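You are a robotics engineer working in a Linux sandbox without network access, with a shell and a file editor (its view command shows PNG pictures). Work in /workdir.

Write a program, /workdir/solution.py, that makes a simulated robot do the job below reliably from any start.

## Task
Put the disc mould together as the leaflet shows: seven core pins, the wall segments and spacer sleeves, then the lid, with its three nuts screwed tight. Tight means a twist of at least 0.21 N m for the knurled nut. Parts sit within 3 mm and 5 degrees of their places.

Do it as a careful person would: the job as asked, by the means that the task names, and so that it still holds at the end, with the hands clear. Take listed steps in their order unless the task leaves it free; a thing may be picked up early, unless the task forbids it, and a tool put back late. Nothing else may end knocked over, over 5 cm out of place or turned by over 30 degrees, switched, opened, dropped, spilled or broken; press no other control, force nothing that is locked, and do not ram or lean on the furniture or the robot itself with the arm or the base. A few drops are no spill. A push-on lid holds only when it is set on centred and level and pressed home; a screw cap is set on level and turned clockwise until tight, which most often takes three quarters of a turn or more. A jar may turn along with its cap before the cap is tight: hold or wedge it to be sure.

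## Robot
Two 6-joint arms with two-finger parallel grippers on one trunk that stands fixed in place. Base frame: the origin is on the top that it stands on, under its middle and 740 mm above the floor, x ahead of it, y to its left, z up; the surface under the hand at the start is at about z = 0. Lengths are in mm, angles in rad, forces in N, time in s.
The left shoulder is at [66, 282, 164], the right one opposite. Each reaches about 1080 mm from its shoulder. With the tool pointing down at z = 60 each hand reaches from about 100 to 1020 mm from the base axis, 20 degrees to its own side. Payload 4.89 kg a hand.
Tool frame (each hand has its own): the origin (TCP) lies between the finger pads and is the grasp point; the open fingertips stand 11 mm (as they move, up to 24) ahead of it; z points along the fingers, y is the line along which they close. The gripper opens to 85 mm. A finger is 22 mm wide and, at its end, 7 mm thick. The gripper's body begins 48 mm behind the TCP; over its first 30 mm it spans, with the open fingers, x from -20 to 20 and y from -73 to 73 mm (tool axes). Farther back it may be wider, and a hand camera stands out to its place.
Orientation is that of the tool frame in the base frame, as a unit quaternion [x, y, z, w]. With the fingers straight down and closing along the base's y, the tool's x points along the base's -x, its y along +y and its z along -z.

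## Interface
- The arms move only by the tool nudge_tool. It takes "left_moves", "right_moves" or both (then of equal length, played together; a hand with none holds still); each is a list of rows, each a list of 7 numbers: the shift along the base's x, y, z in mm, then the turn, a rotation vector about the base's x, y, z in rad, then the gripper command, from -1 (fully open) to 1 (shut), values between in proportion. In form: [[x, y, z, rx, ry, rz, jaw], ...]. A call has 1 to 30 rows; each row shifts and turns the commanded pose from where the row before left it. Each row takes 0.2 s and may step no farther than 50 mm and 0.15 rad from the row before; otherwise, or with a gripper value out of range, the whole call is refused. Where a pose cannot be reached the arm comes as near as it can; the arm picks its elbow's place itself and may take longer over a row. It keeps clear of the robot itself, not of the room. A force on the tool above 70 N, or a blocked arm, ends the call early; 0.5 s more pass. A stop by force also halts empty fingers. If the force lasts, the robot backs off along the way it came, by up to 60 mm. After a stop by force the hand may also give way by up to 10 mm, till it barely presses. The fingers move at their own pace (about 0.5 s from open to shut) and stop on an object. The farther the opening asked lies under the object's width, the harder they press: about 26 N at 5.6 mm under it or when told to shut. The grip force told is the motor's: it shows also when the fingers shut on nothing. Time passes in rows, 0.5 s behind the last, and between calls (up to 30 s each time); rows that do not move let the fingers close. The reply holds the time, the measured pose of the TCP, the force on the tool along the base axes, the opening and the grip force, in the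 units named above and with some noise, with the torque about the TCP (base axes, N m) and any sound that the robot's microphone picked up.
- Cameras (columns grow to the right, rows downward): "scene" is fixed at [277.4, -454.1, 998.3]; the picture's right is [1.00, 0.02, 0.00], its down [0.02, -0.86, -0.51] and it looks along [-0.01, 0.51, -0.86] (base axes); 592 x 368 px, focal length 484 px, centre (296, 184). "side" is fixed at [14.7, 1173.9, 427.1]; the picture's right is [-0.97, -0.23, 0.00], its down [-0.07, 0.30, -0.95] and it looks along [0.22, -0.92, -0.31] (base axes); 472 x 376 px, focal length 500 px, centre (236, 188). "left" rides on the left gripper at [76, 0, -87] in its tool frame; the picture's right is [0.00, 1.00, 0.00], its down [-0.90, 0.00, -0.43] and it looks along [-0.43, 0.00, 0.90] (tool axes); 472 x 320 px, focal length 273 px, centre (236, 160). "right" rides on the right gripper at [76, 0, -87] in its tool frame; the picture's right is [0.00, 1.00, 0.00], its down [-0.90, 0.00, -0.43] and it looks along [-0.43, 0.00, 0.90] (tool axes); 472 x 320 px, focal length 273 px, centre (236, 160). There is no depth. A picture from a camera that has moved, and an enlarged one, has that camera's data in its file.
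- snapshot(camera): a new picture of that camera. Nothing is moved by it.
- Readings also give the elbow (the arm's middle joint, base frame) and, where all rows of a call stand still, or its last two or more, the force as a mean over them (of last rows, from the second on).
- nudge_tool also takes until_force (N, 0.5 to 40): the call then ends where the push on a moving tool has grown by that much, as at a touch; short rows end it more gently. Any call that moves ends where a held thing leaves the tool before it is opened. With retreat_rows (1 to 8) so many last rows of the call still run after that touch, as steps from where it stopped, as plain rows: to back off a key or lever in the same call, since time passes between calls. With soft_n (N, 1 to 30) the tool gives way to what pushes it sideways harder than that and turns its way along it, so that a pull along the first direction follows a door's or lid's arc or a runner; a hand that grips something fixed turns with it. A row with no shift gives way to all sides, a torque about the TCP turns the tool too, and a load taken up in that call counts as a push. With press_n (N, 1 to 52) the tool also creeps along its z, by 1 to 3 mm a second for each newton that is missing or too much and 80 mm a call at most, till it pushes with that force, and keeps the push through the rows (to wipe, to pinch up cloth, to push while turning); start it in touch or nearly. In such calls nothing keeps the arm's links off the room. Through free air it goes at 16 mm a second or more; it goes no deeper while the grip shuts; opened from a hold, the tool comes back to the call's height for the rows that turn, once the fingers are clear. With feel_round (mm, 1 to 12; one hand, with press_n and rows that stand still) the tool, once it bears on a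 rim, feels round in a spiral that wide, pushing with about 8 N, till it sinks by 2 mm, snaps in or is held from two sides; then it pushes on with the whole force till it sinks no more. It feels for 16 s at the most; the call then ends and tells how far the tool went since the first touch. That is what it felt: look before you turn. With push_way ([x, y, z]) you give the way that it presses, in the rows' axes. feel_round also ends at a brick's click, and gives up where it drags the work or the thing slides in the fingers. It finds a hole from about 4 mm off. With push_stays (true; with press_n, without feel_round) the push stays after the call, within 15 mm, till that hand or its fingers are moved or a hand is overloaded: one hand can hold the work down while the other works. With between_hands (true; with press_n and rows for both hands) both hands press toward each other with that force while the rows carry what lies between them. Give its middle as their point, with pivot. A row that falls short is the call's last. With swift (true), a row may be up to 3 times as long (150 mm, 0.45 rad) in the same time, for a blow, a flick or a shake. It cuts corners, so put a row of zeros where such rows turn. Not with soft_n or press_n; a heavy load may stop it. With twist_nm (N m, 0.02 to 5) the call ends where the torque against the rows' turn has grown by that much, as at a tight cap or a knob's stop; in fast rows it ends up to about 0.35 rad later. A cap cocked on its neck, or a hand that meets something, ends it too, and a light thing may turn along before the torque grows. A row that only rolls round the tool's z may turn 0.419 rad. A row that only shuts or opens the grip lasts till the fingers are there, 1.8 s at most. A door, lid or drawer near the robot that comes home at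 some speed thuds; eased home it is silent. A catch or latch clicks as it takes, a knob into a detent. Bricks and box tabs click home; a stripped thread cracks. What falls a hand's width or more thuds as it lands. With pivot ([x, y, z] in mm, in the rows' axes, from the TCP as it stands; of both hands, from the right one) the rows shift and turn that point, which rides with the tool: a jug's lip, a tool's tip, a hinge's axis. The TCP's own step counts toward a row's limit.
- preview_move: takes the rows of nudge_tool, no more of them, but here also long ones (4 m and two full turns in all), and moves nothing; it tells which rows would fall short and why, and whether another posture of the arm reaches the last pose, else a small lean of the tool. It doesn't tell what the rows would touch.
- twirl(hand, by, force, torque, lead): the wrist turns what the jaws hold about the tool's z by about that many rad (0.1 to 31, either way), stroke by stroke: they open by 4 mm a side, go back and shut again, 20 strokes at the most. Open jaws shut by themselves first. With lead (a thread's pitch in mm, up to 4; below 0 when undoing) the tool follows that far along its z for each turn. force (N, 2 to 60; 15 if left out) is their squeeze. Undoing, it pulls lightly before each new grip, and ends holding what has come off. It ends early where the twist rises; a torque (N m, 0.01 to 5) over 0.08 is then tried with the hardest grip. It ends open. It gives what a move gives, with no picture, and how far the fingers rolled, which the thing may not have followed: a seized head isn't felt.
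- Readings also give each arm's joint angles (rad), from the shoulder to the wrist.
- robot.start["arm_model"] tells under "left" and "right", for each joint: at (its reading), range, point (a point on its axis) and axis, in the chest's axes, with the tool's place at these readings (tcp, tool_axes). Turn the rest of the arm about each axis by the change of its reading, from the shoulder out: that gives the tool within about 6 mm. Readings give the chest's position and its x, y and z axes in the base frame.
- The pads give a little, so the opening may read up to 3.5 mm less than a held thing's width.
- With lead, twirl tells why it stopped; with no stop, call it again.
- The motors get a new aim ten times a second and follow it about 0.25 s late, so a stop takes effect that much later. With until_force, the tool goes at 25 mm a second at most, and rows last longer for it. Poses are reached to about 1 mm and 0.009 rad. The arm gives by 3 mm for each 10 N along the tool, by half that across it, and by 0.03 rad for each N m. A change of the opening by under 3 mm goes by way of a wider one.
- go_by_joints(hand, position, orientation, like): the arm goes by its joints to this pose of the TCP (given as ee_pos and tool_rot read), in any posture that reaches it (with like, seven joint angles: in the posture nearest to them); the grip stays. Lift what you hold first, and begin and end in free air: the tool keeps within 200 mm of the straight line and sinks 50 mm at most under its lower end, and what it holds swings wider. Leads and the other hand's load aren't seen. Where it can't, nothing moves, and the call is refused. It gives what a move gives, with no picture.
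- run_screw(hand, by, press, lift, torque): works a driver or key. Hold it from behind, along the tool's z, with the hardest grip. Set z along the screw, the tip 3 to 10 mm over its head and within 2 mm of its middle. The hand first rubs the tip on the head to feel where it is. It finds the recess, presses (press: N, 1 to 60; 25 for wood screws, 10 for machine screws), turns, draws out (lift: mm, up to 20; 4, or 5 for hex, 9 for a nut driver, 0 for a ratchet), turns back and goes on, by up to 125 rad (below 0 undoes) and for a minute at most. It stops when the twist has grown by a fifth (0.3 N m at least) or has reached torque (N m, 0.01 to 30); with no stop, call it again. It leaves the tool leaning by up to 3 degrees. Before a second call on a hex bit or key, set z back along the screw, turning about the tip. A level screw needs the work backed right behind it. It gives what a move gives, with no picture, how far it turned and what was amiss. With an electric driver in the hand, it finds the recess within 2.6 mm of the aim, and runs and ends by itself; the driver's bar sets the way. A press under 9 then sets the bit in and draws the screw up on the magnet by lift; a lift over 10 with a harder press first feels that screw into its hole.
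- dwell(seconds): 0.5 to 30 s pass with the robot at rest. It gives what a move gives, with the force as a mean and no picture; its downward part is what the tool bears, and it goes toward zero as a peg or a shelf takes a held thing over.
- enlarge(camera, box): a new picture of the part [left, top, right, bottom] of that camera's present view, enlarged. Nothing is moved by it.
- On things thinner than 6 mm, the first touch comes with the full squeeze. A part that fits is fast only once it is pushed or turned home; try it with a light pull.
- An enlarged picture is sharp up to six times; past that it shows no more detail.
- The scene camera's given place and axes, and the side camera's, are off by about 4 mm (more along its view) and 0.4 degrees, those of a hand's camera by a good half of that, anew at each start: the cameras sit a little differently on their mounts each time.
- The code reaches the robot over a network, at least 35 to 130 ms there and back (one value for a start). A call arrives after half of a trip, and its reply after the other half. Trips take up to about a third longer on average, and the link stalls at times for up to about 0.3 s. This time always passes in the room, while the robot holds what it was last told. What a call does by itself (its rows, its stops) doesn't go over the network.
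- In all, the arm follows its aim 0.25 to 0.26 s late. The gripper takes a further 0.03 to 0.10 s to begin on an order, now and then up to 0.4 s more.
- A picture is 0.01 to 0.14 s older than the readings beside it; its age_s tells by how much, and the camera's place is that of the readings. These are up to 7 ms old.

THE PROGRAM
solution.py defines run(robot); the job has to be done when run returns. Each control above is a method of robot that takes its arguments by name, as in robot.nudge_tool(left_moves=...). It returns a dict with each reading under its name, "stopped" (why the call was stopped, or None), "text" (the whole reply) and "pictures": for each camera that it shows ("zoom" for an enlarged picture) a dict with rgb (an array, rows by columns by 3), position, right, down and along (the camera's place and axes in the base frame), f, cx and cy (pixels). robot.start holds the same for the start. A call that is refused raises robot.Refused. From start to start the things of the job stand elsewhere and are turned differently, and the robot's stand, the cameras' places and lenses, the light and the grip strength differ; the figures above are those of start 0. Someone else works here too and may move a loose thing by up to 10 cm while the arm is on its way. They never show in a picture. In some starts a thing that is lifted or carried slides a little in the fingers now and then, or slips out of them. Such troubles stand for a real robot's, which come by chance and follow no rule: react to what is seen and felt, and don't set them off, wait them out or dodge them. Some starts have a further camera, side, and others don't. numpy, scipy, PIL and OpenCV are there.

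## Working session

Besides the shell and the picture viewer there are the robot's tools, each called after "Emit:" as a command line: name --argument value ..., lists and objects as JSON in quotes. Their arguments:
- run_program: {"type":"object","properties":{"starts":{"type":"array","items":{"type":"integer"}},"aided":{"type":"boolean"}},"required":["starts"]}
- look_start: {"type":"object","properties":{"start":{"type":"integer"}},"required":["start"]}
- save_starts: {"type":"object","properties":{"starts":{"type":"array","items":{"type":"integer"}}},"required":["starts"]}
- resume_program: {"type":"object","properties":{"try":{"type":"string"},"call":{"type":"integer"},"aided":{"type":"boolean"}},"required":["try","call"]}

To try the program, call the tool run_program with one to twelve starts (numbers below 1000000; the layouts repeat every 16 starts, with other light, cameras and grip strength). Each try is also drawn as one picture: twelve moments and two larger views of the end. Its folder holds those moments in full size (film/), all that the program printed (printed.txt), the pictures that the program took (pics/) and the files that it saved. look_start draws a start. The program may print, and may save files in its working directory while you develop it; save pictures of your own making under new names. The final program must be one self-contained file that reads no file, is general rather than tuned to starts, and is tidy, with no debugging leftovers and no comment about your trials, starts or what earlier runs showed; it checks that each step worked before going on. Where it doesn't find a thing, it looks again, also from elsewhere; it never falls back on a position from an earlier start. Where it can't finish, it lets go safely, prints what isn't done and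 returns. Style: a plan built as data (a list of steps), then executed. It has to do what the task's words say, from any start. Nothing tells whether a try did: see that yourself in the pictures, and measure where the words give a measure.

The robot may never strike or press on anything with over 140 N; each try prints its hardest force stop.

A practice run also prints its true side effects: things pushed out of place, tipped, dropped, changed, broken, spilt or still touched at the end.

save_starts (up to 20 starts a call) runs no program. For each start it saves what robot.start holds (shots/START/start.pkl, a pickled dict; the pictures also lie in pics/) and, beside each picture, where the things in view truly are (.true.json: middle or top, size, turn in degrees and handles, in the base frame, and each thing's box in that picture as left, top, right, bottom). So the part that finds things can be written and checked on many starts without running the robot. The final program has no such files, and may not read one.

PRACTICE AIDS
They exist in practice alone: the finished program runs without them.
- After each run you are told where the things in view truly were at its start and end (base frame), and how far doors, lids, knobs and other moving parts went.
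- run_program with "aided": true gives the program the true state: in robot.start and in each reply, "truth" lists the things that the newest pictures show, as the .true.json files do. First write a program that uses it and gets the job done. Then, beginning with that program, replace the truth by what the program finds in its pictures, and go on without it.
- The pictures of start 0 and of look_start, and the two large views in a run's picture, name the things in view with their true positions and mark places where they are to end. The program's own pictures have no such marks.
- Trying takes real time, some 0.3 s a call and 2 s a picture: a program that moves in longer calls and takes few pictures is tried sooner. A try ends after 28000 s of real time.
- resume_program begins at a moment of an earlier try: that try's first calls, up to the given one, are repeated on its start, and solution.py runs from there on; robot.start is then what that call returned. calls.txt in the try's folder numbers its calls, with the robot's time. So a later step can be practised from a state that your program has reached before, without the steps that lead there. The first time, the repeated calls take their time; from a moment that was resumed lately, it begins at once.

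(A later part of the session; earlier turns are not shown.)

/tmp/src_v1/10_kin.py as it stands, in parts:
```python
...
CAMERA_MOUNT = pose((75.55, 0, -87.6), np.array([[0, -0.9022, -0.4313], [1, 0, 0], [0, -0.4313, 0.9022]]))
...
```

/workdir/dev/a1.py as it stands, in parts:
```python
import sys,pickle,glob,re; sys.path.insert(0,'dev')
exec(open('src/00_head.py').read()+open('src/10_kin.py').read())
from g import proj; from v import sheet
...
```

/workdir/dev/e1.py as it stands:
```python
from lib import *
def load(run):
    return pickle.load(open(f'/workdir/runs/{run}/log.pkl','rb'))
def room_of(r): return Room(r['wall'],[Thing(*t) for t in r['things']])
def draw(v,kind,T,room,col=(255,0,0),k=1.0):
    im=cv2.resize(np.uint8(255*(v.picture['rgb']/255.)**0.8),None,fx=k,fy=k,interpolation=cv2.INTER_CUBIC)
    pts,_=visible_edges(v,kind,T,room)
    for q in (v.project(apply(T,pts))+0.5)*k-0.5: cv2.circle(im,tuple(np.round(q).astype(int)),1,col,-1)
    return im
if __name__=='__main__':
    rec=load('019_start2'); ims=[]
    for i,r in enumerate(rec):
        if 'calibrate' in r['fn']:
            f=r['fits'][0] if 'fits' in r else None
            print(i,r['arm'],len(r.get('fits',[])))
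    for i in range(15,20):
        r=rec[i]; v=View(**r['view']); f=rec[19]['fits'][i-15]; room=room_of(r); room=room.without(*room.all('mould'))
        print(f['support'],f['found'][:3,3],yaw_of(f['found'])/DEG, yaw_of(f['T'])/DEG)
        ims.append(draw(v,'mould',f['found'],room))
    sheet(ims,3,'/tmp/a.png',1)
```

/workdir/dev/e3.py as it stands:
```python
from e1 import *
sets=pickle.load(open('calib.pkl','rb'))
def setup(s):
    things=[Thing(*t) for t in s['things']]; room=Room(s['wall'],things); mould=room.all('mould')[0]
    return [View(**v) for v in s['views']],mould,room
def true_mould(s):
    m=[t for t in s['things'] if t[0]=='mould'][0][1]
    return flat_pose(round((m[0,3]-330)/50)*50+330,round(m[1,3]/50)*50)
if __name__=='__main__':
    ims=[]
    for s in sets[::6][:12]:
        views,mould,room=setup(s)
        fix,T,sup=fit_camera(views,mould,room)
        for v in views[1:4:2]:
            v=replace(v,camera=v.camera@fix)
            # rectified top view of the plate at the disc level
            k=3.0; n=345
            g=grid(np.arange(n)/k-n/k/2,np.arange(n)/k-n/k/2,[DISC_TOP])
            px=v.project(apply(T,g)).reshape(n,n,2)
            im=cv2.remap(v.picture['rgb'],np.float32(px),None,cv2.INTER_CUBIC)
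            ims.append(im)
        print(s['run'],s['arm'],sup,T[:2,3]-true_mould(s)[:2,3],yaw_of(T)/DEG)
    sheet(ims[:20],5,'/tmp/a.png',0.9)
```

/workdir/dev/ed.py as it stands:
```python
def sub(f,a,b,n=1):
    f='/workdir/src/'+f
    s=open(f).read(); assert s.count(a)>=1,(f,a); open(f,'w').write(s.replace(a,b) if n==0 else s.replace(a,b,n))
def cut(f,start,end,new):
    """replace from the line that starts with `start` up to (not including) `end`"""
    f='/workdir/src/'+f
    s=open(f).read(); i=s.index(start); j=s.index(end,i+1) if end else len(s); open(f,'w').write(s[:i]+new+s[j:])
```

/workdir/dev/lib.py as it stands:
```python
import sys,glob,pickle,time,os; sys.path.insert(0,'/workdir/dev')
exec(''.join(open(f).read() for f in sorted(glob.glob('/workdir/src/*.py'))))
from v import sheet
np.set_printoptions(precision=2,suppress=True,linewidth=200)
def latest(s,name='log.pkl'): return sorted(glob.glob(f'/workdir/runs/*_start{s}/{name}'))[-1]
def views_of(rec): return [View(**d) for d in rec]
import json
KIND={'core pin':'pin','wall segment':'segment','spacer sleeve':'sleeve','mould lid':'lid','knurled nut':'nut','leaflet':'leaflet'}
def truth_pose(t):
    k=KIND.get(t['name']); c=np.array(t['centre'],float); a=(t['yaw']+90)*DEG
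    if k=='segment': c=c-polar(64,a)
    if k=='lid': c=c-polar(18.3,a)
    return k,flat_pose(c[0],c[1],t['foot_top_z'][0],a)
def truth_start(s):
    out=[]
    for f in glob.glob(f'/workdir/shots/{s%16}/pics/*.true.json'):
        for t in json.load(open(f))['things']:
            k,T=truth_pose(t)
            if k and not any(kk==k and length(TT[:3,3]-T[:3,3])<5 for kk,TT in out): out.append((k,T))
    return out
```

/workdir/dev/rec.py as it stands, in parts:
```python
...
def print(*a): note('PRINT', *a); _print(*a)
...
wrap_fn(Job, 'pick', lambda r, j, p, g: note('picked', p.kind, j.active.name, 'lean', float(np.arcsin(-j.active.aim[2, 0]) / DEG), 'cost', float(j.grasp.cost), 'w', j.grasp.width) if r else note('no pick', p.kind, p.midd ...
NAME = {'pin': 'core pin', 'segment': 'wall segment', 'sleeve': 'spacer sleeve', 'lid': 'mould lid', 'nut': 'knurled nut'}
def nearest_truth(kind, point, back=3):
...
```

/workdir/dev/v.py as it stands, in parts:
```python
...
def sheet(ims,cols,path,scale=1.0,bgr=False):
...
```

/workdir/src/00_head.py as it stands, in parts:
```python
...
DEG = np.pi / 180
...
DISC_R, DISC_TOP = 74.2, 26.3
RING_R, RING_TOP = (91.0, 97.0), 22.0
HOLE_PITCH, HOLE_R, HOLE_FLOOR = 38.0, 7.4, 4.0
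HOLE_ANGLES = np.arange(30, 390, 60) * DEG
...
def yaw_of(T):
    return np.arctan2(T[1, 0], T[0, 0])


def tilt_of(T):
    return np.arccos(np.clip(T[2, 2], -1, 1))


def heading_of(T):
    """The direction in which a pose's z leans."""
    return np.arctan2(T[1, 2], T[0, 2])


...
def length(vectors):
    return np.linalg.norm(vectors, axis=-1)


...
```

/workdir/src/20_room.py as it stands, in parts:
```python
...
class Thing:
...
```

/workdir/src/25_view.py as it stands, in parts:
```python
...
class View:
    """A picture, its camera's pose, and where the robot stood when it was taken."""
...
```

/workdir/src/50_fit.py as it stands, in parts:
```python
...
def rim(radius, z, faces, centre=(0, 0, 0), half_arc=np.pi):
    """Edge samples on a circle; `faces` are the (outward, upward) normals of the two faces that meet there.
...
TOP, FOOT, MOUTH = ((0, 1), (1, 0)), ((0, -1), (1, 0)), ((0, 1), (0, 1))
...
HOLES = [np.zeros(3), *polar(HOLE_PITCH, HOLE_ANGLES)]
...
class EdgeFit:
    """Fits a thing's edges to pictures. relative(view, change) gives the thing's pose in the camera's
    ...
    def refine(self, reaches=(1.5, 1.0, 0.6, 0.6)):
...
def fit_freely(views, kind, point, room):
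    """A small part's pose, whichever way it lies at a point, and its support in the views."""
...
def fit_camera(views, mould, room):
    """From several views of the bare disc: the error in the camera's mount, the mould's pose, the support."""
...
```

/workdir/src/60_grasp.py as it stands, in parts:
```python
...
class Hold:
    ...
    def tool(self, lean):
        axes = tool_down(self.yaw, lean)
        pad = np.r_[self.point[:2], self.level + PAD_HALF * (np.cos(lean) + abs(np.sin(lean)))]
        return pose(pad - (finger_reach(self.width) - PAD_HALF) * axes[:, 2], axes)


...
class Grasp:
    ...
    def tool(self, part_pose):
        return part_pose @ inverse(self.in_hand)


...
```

View /tmp/a.png

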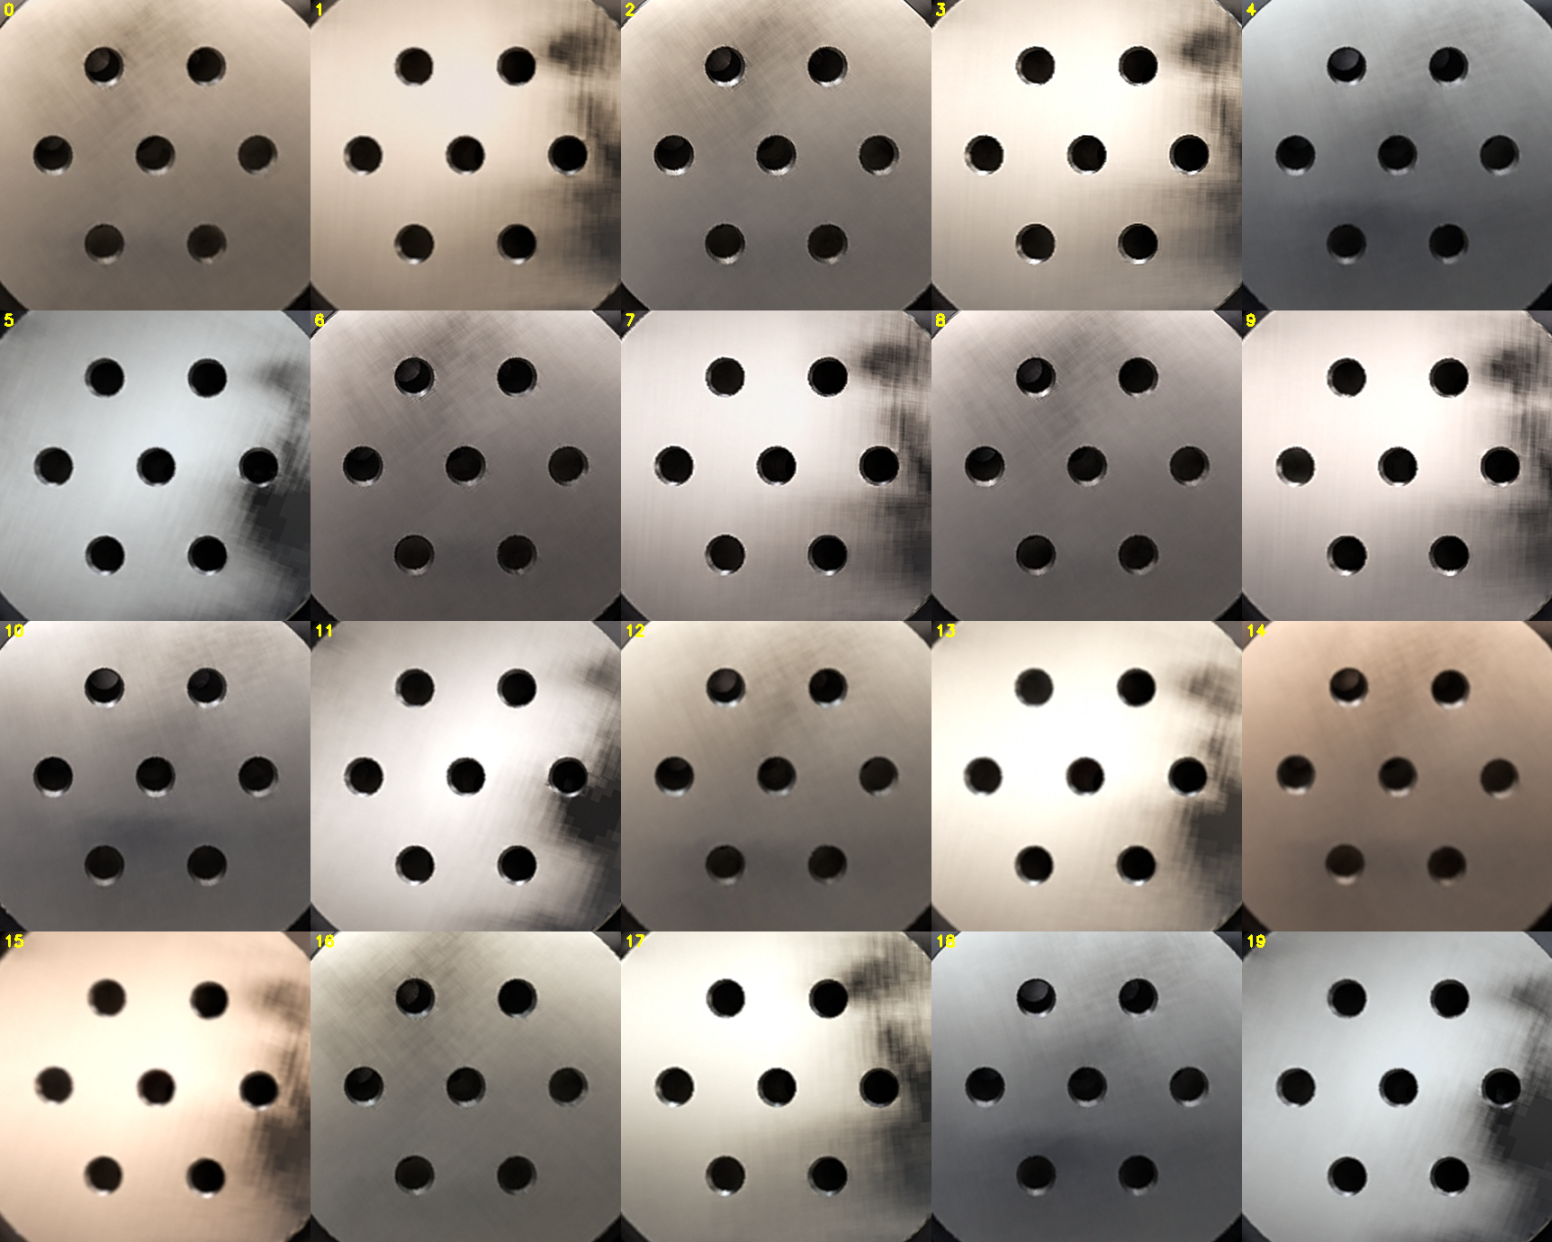

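```bash
cd /workdir/dev; cat > e4.py <<'E'
from e3 import *
import e1, lib
G=fit_camera.__globals__
def variant(r,dz,reaches):
    G['EDGES']['mould']=np.concatenate([rim(DISC_R, DISC_TOP, MOUTH), *(rim(r, DISC_TOP-dz, MOUTH, hole) for hole in HOLES)])
    EdgeFit.refine.__defaults__=(reaches,)
def run_all(step=1,off=0):
    out=[]
    for s in sets[off::step]:
        views,mould,room=setup(s)
        fix,T,sup=fit_camera(views,mould,room)
        out.append(np.r_[T[:2,3]-true_mould(s)[:2,3],yaw_of(T)/DEG,sup,fix[:3,3],Rotation.from_matrix(fix[:3,:3]).as_rotvec()/DEG])
    return np.array(out)
if __name__=='__main__':
    for r,dz,re in eval(sys.argv[1]):
        variant(r,dz,re); t=time.time(); o=run_all(3,1)
        print(r,dz,re,'mean',o.mean(0),'\n    std',o.std(0),'maxyaw %.2f minsup %.2f'%(abs(o[:,2]).max(),o[:,3].min()),'%.0fs'%(time.time()-t),flush=True)
E
export OMP_NUM_THREADS=1; (python e4.py "[(7.4,0,(1.5,1,.6,.6)),(6.8,0,(1.5,1,.6,.6)),(6.4,0,(1.5,1,.6,.6))]" > /tmp/o1 &  python e4.py "[(6.8,0,(2,2,2)),(6.8,0,(2,1.5,1.2)),(6.4,0,(2,2,2))]" > /tmp/o2; wait); cat /tmp/o1 /tmp/o2
```

```text
7.4 0 (1.5, 1, 0.6, 0.6) mean [ 0.19  0.03 -0.06  0.72 -0.1  -0.76  0.56 -0.06  0.02  0.04] 
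    std [0.52 0.51 0.48 0.11 1.48 2.   3.02 0.14 0.12 0.22] maxyaw 1.48 minsup 0.50 134s
6.8 0 (1.5, 1, 0.6, 0.6) mean [ 0.04  0.01 -0.03  0.79 -0.15 -0.46  0.61  0.    0.03  0.06] 
    std [0.46 0.53 0.15 0.05 1.32 1.94 3.01 0.15 0.14 0.21] maxyaw 0.44 minsup 0.63 126s
6.4 0 (1.5, 1, 0.6, 0.6) mean [-0.02 -0.   -0.12  0.67 -0.1   0.5   0.76  0.17  0.01  0.08] 
    std [0.48 0.53 0.23 0.03 1.35 2.03 2.98 0.16 0.15 0.23] maxyaw 0.64 minsup 0.62 138s
6.8 0 (2, 2, 2) mean [-0.05  0.02 -0.03  0.77 -0.12 -0.45  0.59 -0.01  0.02  0.06] 
    std [0.47 0.53 0.13 0.05 1.31 1.95 3.   0.14 0.12 0.19] maxyaw 0.45 minsup 0.62 112s
6.8 0 (2, 1.5, 1.2) mean [ 0.01  0.02 -0.03  0.78 -0.13 -0.48  0.63 -0.01  0.03  0.06] 
    std [0.47 0.52 0.14 0.05 1.34 1.96 3.   0.15 0.13 0.2 ] maxyaw 0.44 minsup 0.64 114s
6.4 0 (2, 2, 2) mean [-0.1   0.03 -0.07  0.64 -0.06  0.09  0.6   0.08  0.01  0.07] 
    std [0.47 0.53 0.16 0.04 1.33 1.95 2.99 0.16 0.13 0.22] maxyaw 0.42 minsup 0.58 116s
```

```bash
cd /workdir/dev; export OMP_NUM_THREADS=1; (python e4.py "[(6.8,0.6,(1.5,1,.6,.6)),(6.7,0.4,(1.5,1,1))]" > /tmp/o1 &  python e4.py "[(6.95,0.3,(1.5,1,.6,.6)),(6.65,0.8,(1.5,1,.6,.6))]" > /tmp/o2; wait); cat /tmp/o1 /tmp/o2
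cat > e5.py <<'E'
from e4 import *
variant(6.8,0.3,(1.5,1,.6,.6))
s=[s for s in sets if s['run']=='019_start2' and s['arm']=='right'][0]
fix,T,sup=fit_camera(*setup(s)); print(fix[:3,3],Rotation.from_matrix(fix[:3,:3]).as_rotvec()/DEG,T[:3,3],yaw_of(T)/DEG,sup)
rec=load('019_start2'); ims=[]
for i in (51,113):
    d=rec[i]['free']; room=room_of(rec[i])
    for use in (0,1):
        views=[View(**q['view']) for q in rec[i-2:i+1]]
        if use: views=[replace(v,camera=v.tool@CAMERA_MOUNT@fix) for v in views]
        T,sp=fit_freely(views,'pin',d['point'],room); print(i,use,[q['arm'] for q in rec[i-2:i+1]],sp,Thing('pin',T).middle,tilt_of(T)/DEG,heading_of(T)/DEG)
        ims+=[draw(v,'pin',T,room) for v in views]
print([t for t in rec[51]['truth'] if t['name']=='core pin'])
sheet(ims,3,'/tmp/a.png',1)
E
python e5.py
```

```text
6.8 0.6 (1.5, 1, 0.6, 0.6) mean [-0.01  0.02 -0.02  0.78 -0.13 -0.76  0.63 -0.05  0.03  0.05] 
    std [0.48 0.53 0.15 0.04 1.31 1.94 3.   0.15 0.14 0.21] maxyaw 0.50 minsup 0.66 162s
6.7 0.4 (1.5, 1, 1) mean [-0.04  0.02 -0.03  0.76 -0.1  -0.5   0.67 -0.01  0.02  0.06] 
    std [0.48 0.53 0.16 0.04 1.3  1.97 2.99 0.15 0.14 0.21] maxyaw 0.51 minsup 0.67 154s
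6.95 0.3 (1.5, 1, 0.6, 0.6) mean [ 0.05  0.03 -0.02  0.8  -0.16 -0.79  0.59 -0.06  0.04  0.05] 
    std [0.48 0.52 0.13 0.06 1.35 1.91 3.   0.12 0.12 0.2 ] maxyaw 0.44 minsup 0.62 161s
6.65 0.8 (1.5, 1, 0.6, 0.6) mean [-0.05  0.01 -0.04  0.75 -0.08 -0.59  0.67 -0.02  0.01  0.05] 
    std [0.48 0.53 0.17 0.03 1.3  1.98 3.   0.15 0.15 0.21] maxyaw 0.57 minsup 0.69 174s
[-0.74 -3.58 -0.4 ] [-0.05  0.16  0.2 ] [379.74 100.19   0.  ] -0.06756658622355083 0.7384945614978361
51 0 ['right', 'right', 'right'] 0.34726208132193026 [ 303.82 -310.18    6.  ] 89.99999999999999 -167.55784929706596
51 1 ['right', 'right', 'right'] 0.33517602467783175 [ 303.94 -310.26    6.01] 90.00000191409949 -167.50447312668607
113 0 ['right', 'right', 'right'] 0.3473597876886139 [ 301.93 -306.76   12.06] 76.66676337451348 -172.9439858317311
113 1 ['right', 'right', 'right'] 0.3138761159370123 [ 305.09 -309.54    6.01] 90.00000422767579 -166.53043895421413
[{'name': 'core pin', 'centre': [380.0, 100.0, 31.0], 'size': [12.0, 12.0, 54.0], 'yaw': 89.0, 'tilt': 0, 'foot_top_z': [4.0, 58.0]}, {'name': 'core pin', 'centre': [413.0, 119.0, 31.0], 'size': [12.0, 12.0, 54.0], 'yaw': 76.0, 'tilt': 0, 'foot_top_z': [4.0, 58.0]}, {'name': 'core pin', 'centre': [380.0, 138.0, 31.0], 'size': [12.0, 12.0, 54.0], 'yaw': 92.0, 'tilt': 0, 'foot_top_z': [4.0, 58.0]}, {'name': 'core pin', 'centre': [347.0, 119.0, 31.0], 'size': [12.0, 12.0, 54.0], 'yaw': 119.0, 'tilt': 0, 'foot_top_z': [4.0, 58.0]}, {'name': 'core pin', 'centre': [347.0, 81.0, 31.0], 'size': [12.0, 12.0, 54.0], 'yaw': 89.0, 'tilt': 0, 'foot_top_z': [4.0, 58.0]}, {'name': 'core pin', 'centre': [380.0, 62.0, 31.0], 'size': [12.0, 12.0, 54.0], 'yaw': 103.0, 'tilt': 0, 'foot_top_z': [4.0, 58.0]}, {'name': 'core pin', 'centre': [305.0, -312.0, 6.0], 'size': [12.0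, 12.0, 54.0], 'yaw': 106.0, 'tilt': 90, 'foot_top_z': [-2.0, 14.0]}]
```

View /tmp/a.png

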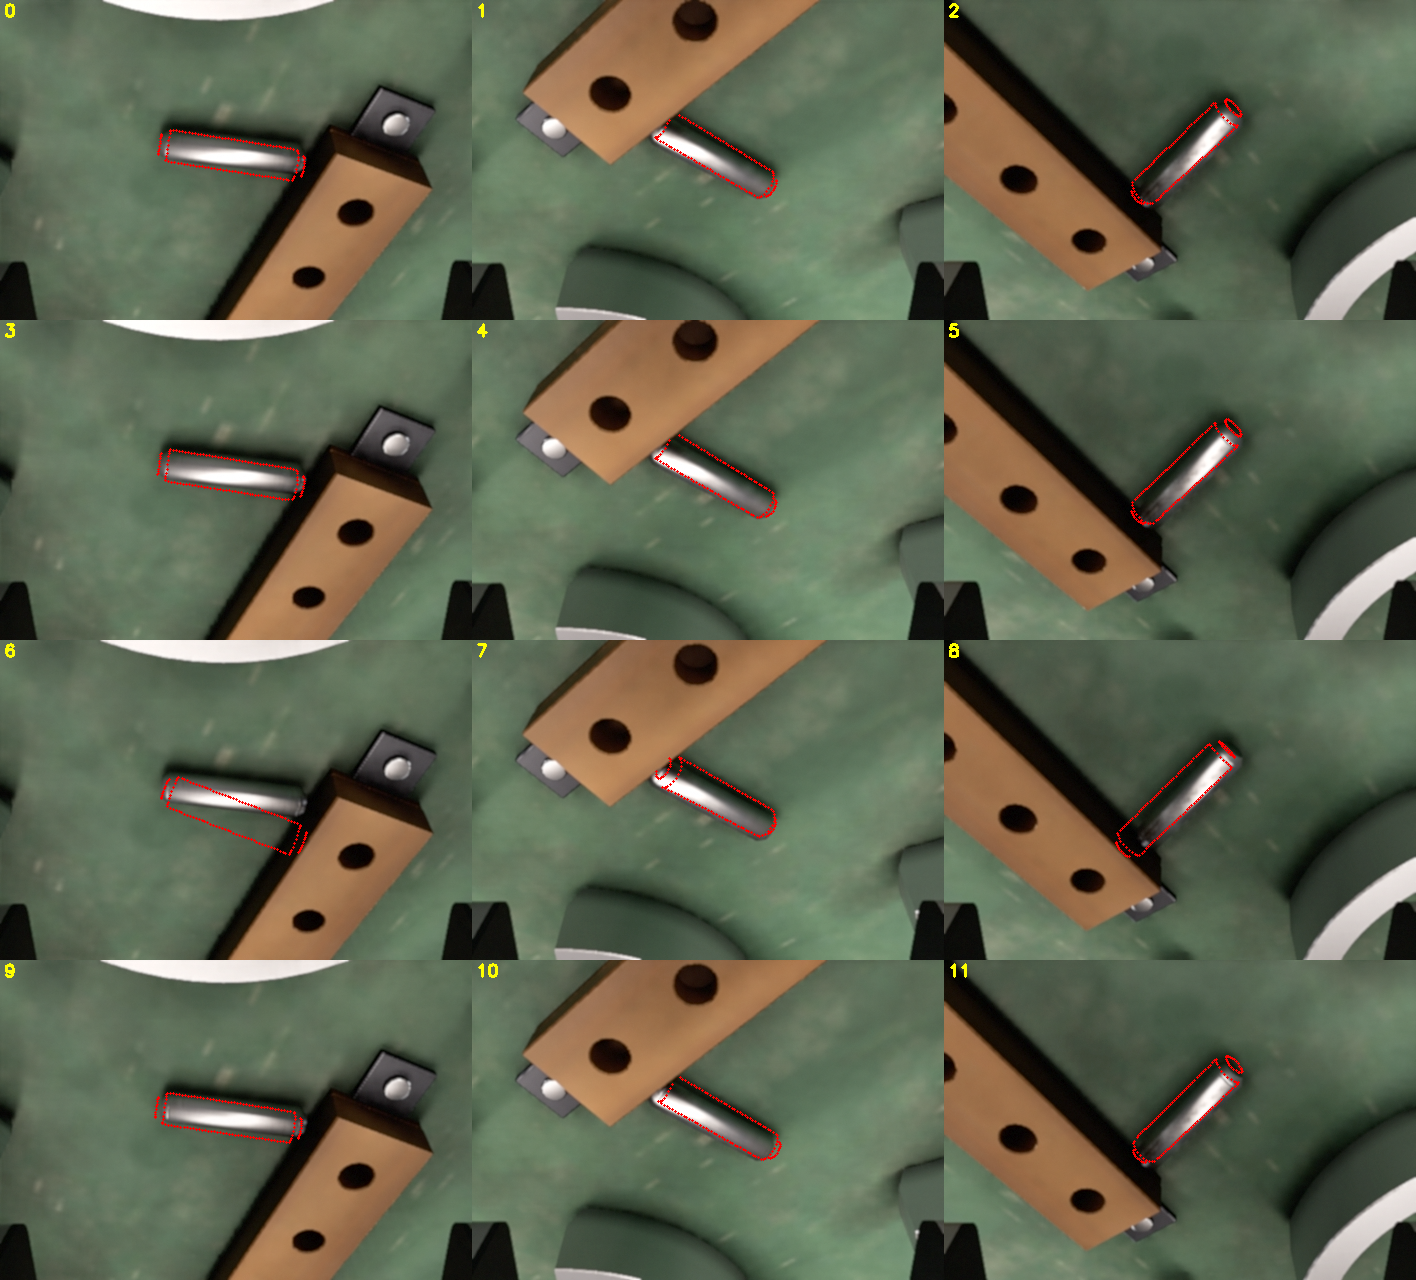

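```bash
cd /workdir/dev; python - <<'E'
from ed import *
sub('00_head.py','HOLE_PITCH, HOLE_R, HOLE_FLOOR = 38.0, 7.4, 4.0','HOLE_PITCH, HOLE_R, HOLE_FLOOR = 38.0, 6.8, 4.0')
E
cd ..; for s in 0 5 9 10 15 17; do echo "--- $s"; grep -E "DROP|PRINT|MODE|identify [3]|lower|is_seated (segment|lid)" runs/019_start$s/log.txt | grep -v " pin " | awk '/DROP segment/{f=1} f' | cut -c1-200 | sed 's/\[(.mo.*//' | head -24; done
```

```text
--- 0
 448.9  260 DROP segment [ 77.29 -39.53 126.1 ] to go 60.8
 451.3  263 PRINT fit segment 1: a segment was dropped on purpose
 464.0  272 identify 3 missing [] 
 490.7  289 lower True off [-0.74  0.38  0.83  0.06 -0.41  0.3 ]
 493.5  292 fit #55 is_seated segment [380.02 200.16  12.01] change [-0.39  0.43 -1.99  0.55 -0.53 -0.06] support 0.91 truth [443.0, 201.0, 32.0] t0
 510.2  304 DROP segment [ 82.39 -67.93 159.7 ] to go 183.56
 512.6  307 PRINT fit segment 2: a segment was dropped on purpose
 526.0  316 identify 3 missing [] 
 554.3  333 lower True off [-0.41  0.8   0.33 -0.35 -0.13 -0.35]
 557.6  336 fit #63 is_seated segment [380.21 199.01  14.94] change [-0.53  0.54  0.94 -0.04 -0.24 -0.46] support 0.95 truth [349.0, 255.0, 32.0] t0
 577.4  348 DROP segment [-56.01 -60.43 130.9 ] to go 1.84
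 580.0  351 PRINT fit segment 3: a segment was dropped on purpose
 591.5  360 identify 3 missing ['segment'] 
 710.1  426 identify 3 missing ['segment'] 
 816.4  484 PRINT fit segment 3: did not find a loose segment
 822.4  486 PRINT Not done: fit segment 3, fit sleeve 1, fit sleeve 2, fit sleeve 3, fit lid 1, fit nut 1, fit nut 2
--- 5
 386.6  233 DROP segment [ 76.6  -26.24 160.1 ] to go 30.37
 388.9  236 PRINT fit segment 1: a segment was dropped on purpose
 400.7  245 identify 3 missing ['segment'] 
 557.4  323 lower False off [ 0.32 -5.44 38.79  0.19  0.14  0.41]
 581.5  332 lower False off [-0.57  3.36 38.77  0.37  0.51  0.75]
 605.5  341 lower False off [-6.74  1.07 38.42  0.37  0.19  1.15]
 606.9  342 PRINT fit segment 1: the segment does not go in
 658.6  366 lower False off [-5.41  1.95 38.7   0.11  0.28  0.82]
 682.8  375 lower False off [-4.78  0.91 38.44  0.28  0.08  0.81]
 707.2  384 lower False off [-5.35 -0.59 38.36  0.24  0.09  1.06]
 708.6  385 PRINT fit segment 1: the segment does not go in
 761.2  408 lower False off [ 1.65  5.82 40.39 -0.06  0.7  -0.08]
 785.3  417 lower False off [-1.63  4.97 38.37 -0.1   0.56 -0.2 ]
 809.5  426 lower False off [-4.24  4.17 37.36  0.01  0.14 -0.23]
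 810.8  427 PRINT fit segment 1: the segment does not go in
 833.5  436 PRINT Not done: fit segment 1, fit segment 2, fit segment 3, fit sleeve 1, fit sleeve 2, fit sleeve 3, fit lid 1, fit nut 1, fit nut 2
--- 9
1169.0  499 DROP segment [ 81.2   19.97 134.5 ] to go 5.52
1171.3  502 PRINT fit segment 1: a segment was dropped on purpose
1183.8  511 identify 3 missing ['segment'] 
1337.5  589 lower False off [ 2.96  4.69 34.02 -0.02  0.   -0.23]
1361.9  598 lower False off [ 0.8   6.13 34.27 -0.22  0.17 -0.38]
1386.3  607 lower False off [ 3.86  5.58 34.59  0.02  0.28 -0.32]
1387.8  608 PRINT fit segment 1: the segment does not go in
1447.7  634 lower False off [ 1.29  5.85 35.13  0.07  0.17 -0.3 ]
1472.0  643 lower False off [ 1.1   4.86 35.97  0.13  0.17  0.15]
1496.5  652 lower False off [ 3.07  4.68 35.74 -0.01  0.05 -0.15]
1497.8  653 PRINT fit segment 1: the segment does not go in
1548.2  677 lower False off [ 1.49  5.31 37.29  0.01  0.29  0.04]
1572.4  686 lower False off [ 1.75  4.38 37.34 -0.32  0.1   0.3 ]
1596.5  695 lower False off [ 0.63  5.41 38.19  0.19  0.02 -0.04]
1597.9  696 PRINT fit segment 1: the segment does not go in
1616.0  704 PRINT Not done: fit segment 1, fit segment 2, fit segment 3, fit sleeve 1, fit sleeve 2, fit sleeve 3, fit lid 1, fit nut 1, fit nut 2
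--- 10
 420.7  254 DROP segment [ 79.18  12.48 135.2 ] to go 8.8
 423.2  257 PRINT fit segment 1: a segment was dropped on purpose
 438.9  266 identify 3 missing ['segment'] 
 588.5  340 lower False off [-1.84 -4.64 48.78  0.1   0.21  0.16]
 610.5  346 lower False off [ 2.86 -3.73 46.55  0.04 -0.13  0.18]
 621.6  352 lower False off [ 4.27 -9.38 30.13 -7.8   0.57  3.33]
 623.0  353 PRINT fit segment 1: the segment does not go in
 656.7  374 lower False off [ 3.94 -8.17 29.29 -6.2   0.65  2.71]
 681.4  383 lower True off [-1.69  8.14  6.41  7.91  4.9  -4.05]
 684.1  386 fit #73 is_seated segment [381.71  -0.28  16.21] change [1.5  0.1  2.21 0.08 0.92 0.02] support 0.47 truth [444.0, -10.0, 36.0] t6
 707.1  399 DROP segment [ -2.82  63.08 161.8 ] to go 40.17
 709.6  402 PRINT fit segment 2: a segment was dropped on purpose
 721.6  411 identify 3 missing ['segment'] 
 841.2  478 identify 3 missing ['segment'] 
 948.0  536 PRINT fit segment 2: did not find a loose segment
 954.3  538 PRINT Not done: fit segment 2, fit segment 3, fit sleeve 1, fit sleeve 2, fit sleeve 3, fit lid 1, fit nut 1, fit nut 2
--- 15
 397.0  233 DROP segment [ 79.61 -21.57 128.3 ] to go 1.24
 399.4  236 PRINT fit segment 1: a segment was dropped on purpose
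 417.1  246 identify 3 missing ['segment'] 
 559.7  322 lower False off [-3.74 -0.74 26.85  4.01  0.25  0.34]
 570.8  331 lower False off [-4.37 -1.84 26.38  2.06  1.1   1.21]
 582.5  340 lower False off [-5.03 -0.98 23.83  2.41  0.56  1.  ]
 583.9  341 PRINT fit segment 1: the segment does not go in
 629.2  365 lower False off [-5.67 -3.59 28.55 -7.92  2.51  0.23]
 641.8  373 lower False off [-3.34 -5.35 30.31 -8.21  1.25 -0.13]
 654.4  381 lower False off [-2.57 -4.4  30.96 -8.43  0.99  0.79]
 655.8  382 PRINT fit segment 1: the segment does not go in
 703.3  407 lower False off [-7.22  3.38 29.71  7.04  3.33 -0.19]
 717.7  415 lower False off [-6.67 -0.44 26.62  0.16  3.49  0.04]
 730.0  424 lower False off [-6.31  0.94 26.31  2.34  2.5   0.35]
 731.4  425 PRINT fit segment 1: the segment does not go in
 754.5  434 PRINT Not done: fit segment 1, fit segment 2, fit segment 3, fit sleeve 1, fit sleeve 2, fit sleeve 3, fit lid 1, fit nut 1, fit nut 2
--- 17
 807.5  384 DROP segment [ 80.97  19.43 152.7 ] to go 22.92
 809.8  387 PRINT fit segment 1: a segment was dropped on purpose
 822.6  396 identify 3 missing ['segment'] 
 970.0  469 lower False off [ 6.11  0.33 45.6   0.41 -0.36 -0.03]
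 992.1  475 lower False off [ 4.61 -2.6  46.28  0.58  0.27  0.04]
1014.2  481 lower False off [ 1.05 -6.03 45.78 -0.35 -0.25  0.69]
1015.6  482 PRINT fit segment 1: the segment does not go in
1074.7  510 lower False off [-5.39  8.52 23.5   2.13  2.85 -3.57]
1091.0  519 lower False off [-6.02  5.72 11.79  1.27  1.   -4.4 ]
1111.4  528 lower False off [-13.7    7.56  14.11   0.09   1.92  -1.86]
1112.8  529 PRINT fit segment 1: the segment does not go in
1152.0  552 lower False off [-3.66 -2.53 26.23 -4.31  0.56 -0.75]
1165.4  561 lower False off [-2.76 -4.21 27.07 -6.25  1.37 -0.62]
1183.7  570 lower False off [-9.14  4.4   9.11  4.69 -0.74 -1.37]
1185.1  571 PRINT fit segment 1: the segment does not go in
1206.3  580 PRINT Not done: fit segment 1, fit segment 2, fit segment 3, fit sleeve 1, fit sleeve 2, fit sleeve 3, fit lid 1, fit nut 1, fit nut 2
```

```bash
cd /workdir/dev; cat > e6.py <<'E'
from e1 import *
ims=[]
for s in (0,5,9,10,15,17,3,12,7,1,11):
    rec=load(f'019_start{s}')
    for i,r in enumerate(rec):
        if r.get('dropped') in ('segment','lid') or (r.get('dropped') and s in (1,11)):
            m=[t for t in r['things'] if t[0]=='mould'][0][1][:3,3]
            tr=[t for q in rec[i+1:i+4] for t in q['truth'] or [] if KIND.get(t['name'])==r['dropped']]
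            c=r['ee'][:3,3]
            t=min(tr,key=lambda t:length((np.array(t['centre'])-c)[:2]),default=None)
            print(len(ims),s,i,r['dropped'],'hand',(c-m).round(),t and ((np.array(t['centre'])-m).round(),t['yaw'],t['tilt'],t['foot_top_z']))
            ims.append(rec[i+1]['view']['picture']['rgb'])
sheet(ims,4,'/tmp/a.png',0.85)
E
OMP_NUM_THREADS=1 python e6.py
```

```text
0 0 49 segment hand [ 78. -40. 157.] (array([  98., -136.,   18.]), -126.0, 0, [0.0, 36.0])
1 0 57 segment hand [ 82. -68. 191.] (array([ 142., -101.,   18.]), 76.0, 0, [0.0, 36.0])
2 0 65 segment hand [-56. -60. 162.] (array([-33., -55.,  32.]), 149.0, 0, [14.0, 50.0])
3 5 42 segment hand [ 77. -26. 190.] (array([66., -5., 35.]), -94.0, 7, [11.0, 59.0])
4 9 102 segment hand [ 81.  22. 165.] (array([64., -0., 32.]), -91.0, 0, [14.0, 50.0])
5 10 46 segment hand [ 78.  12. 165.] (array([ 61., -21.,  43.]), -83.0, 4, [20.0, 66.0])
6 10 75 segment hand [ -3.  62. 191.] (array([-57., 100.,  34.]), -17.0, 162, [-2.0, 70.0])
7 15 42 segment hand [ 79. -23. 158.] (array([77., -2., 39.]), -82.0, 0, [21.0, 57.0])
8 17 77 segment hand [ 81.  21. 184.] (array([73.,  6., 41.]), -113.0, 8, [14.0, 68.0])
9 3 60 lid hand [ 78. -30. 254.] (array([  87., -158.,   33.]), 94.0, 6, [-2.0, 68.0])
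10 12 60 lid hand [ 59. 118. 162.] (array([ 79., 145.,  44.]), -61.0, 20, [-27.0, 115.0])
11 7 127 lid hand [  2.  -0. 161.] (array([ -9., -17.,  69.]), 150.0, 0, [50.0, 88.0])
12 1 27 pin hand [-12. -45. 189.] (array([-13., -43.,  53.]), 118.0, 0, [26.0, 80.0])
13 1 47 pin hand [-33. -20. 174.] (array([-21., -36.,  32.]), -142.0, 90, [25.0, 39.0])
14 11 55 sleeve hand [113.  -1. 157.] (array([113.,   2.,  32.]), -73.0, 0, [14.0, 50.0])
15 11 69 sleeve hand [-58.  97. 160.] (array([-59.,  94.,  83.]), -21.0, 19, [63.0, 104.0])
16 11 83 sleeve hand [ -56. -102.  158.] (array([ -33., -103.,   32.]), -45.0, 0, [14.0, 50.0])
```

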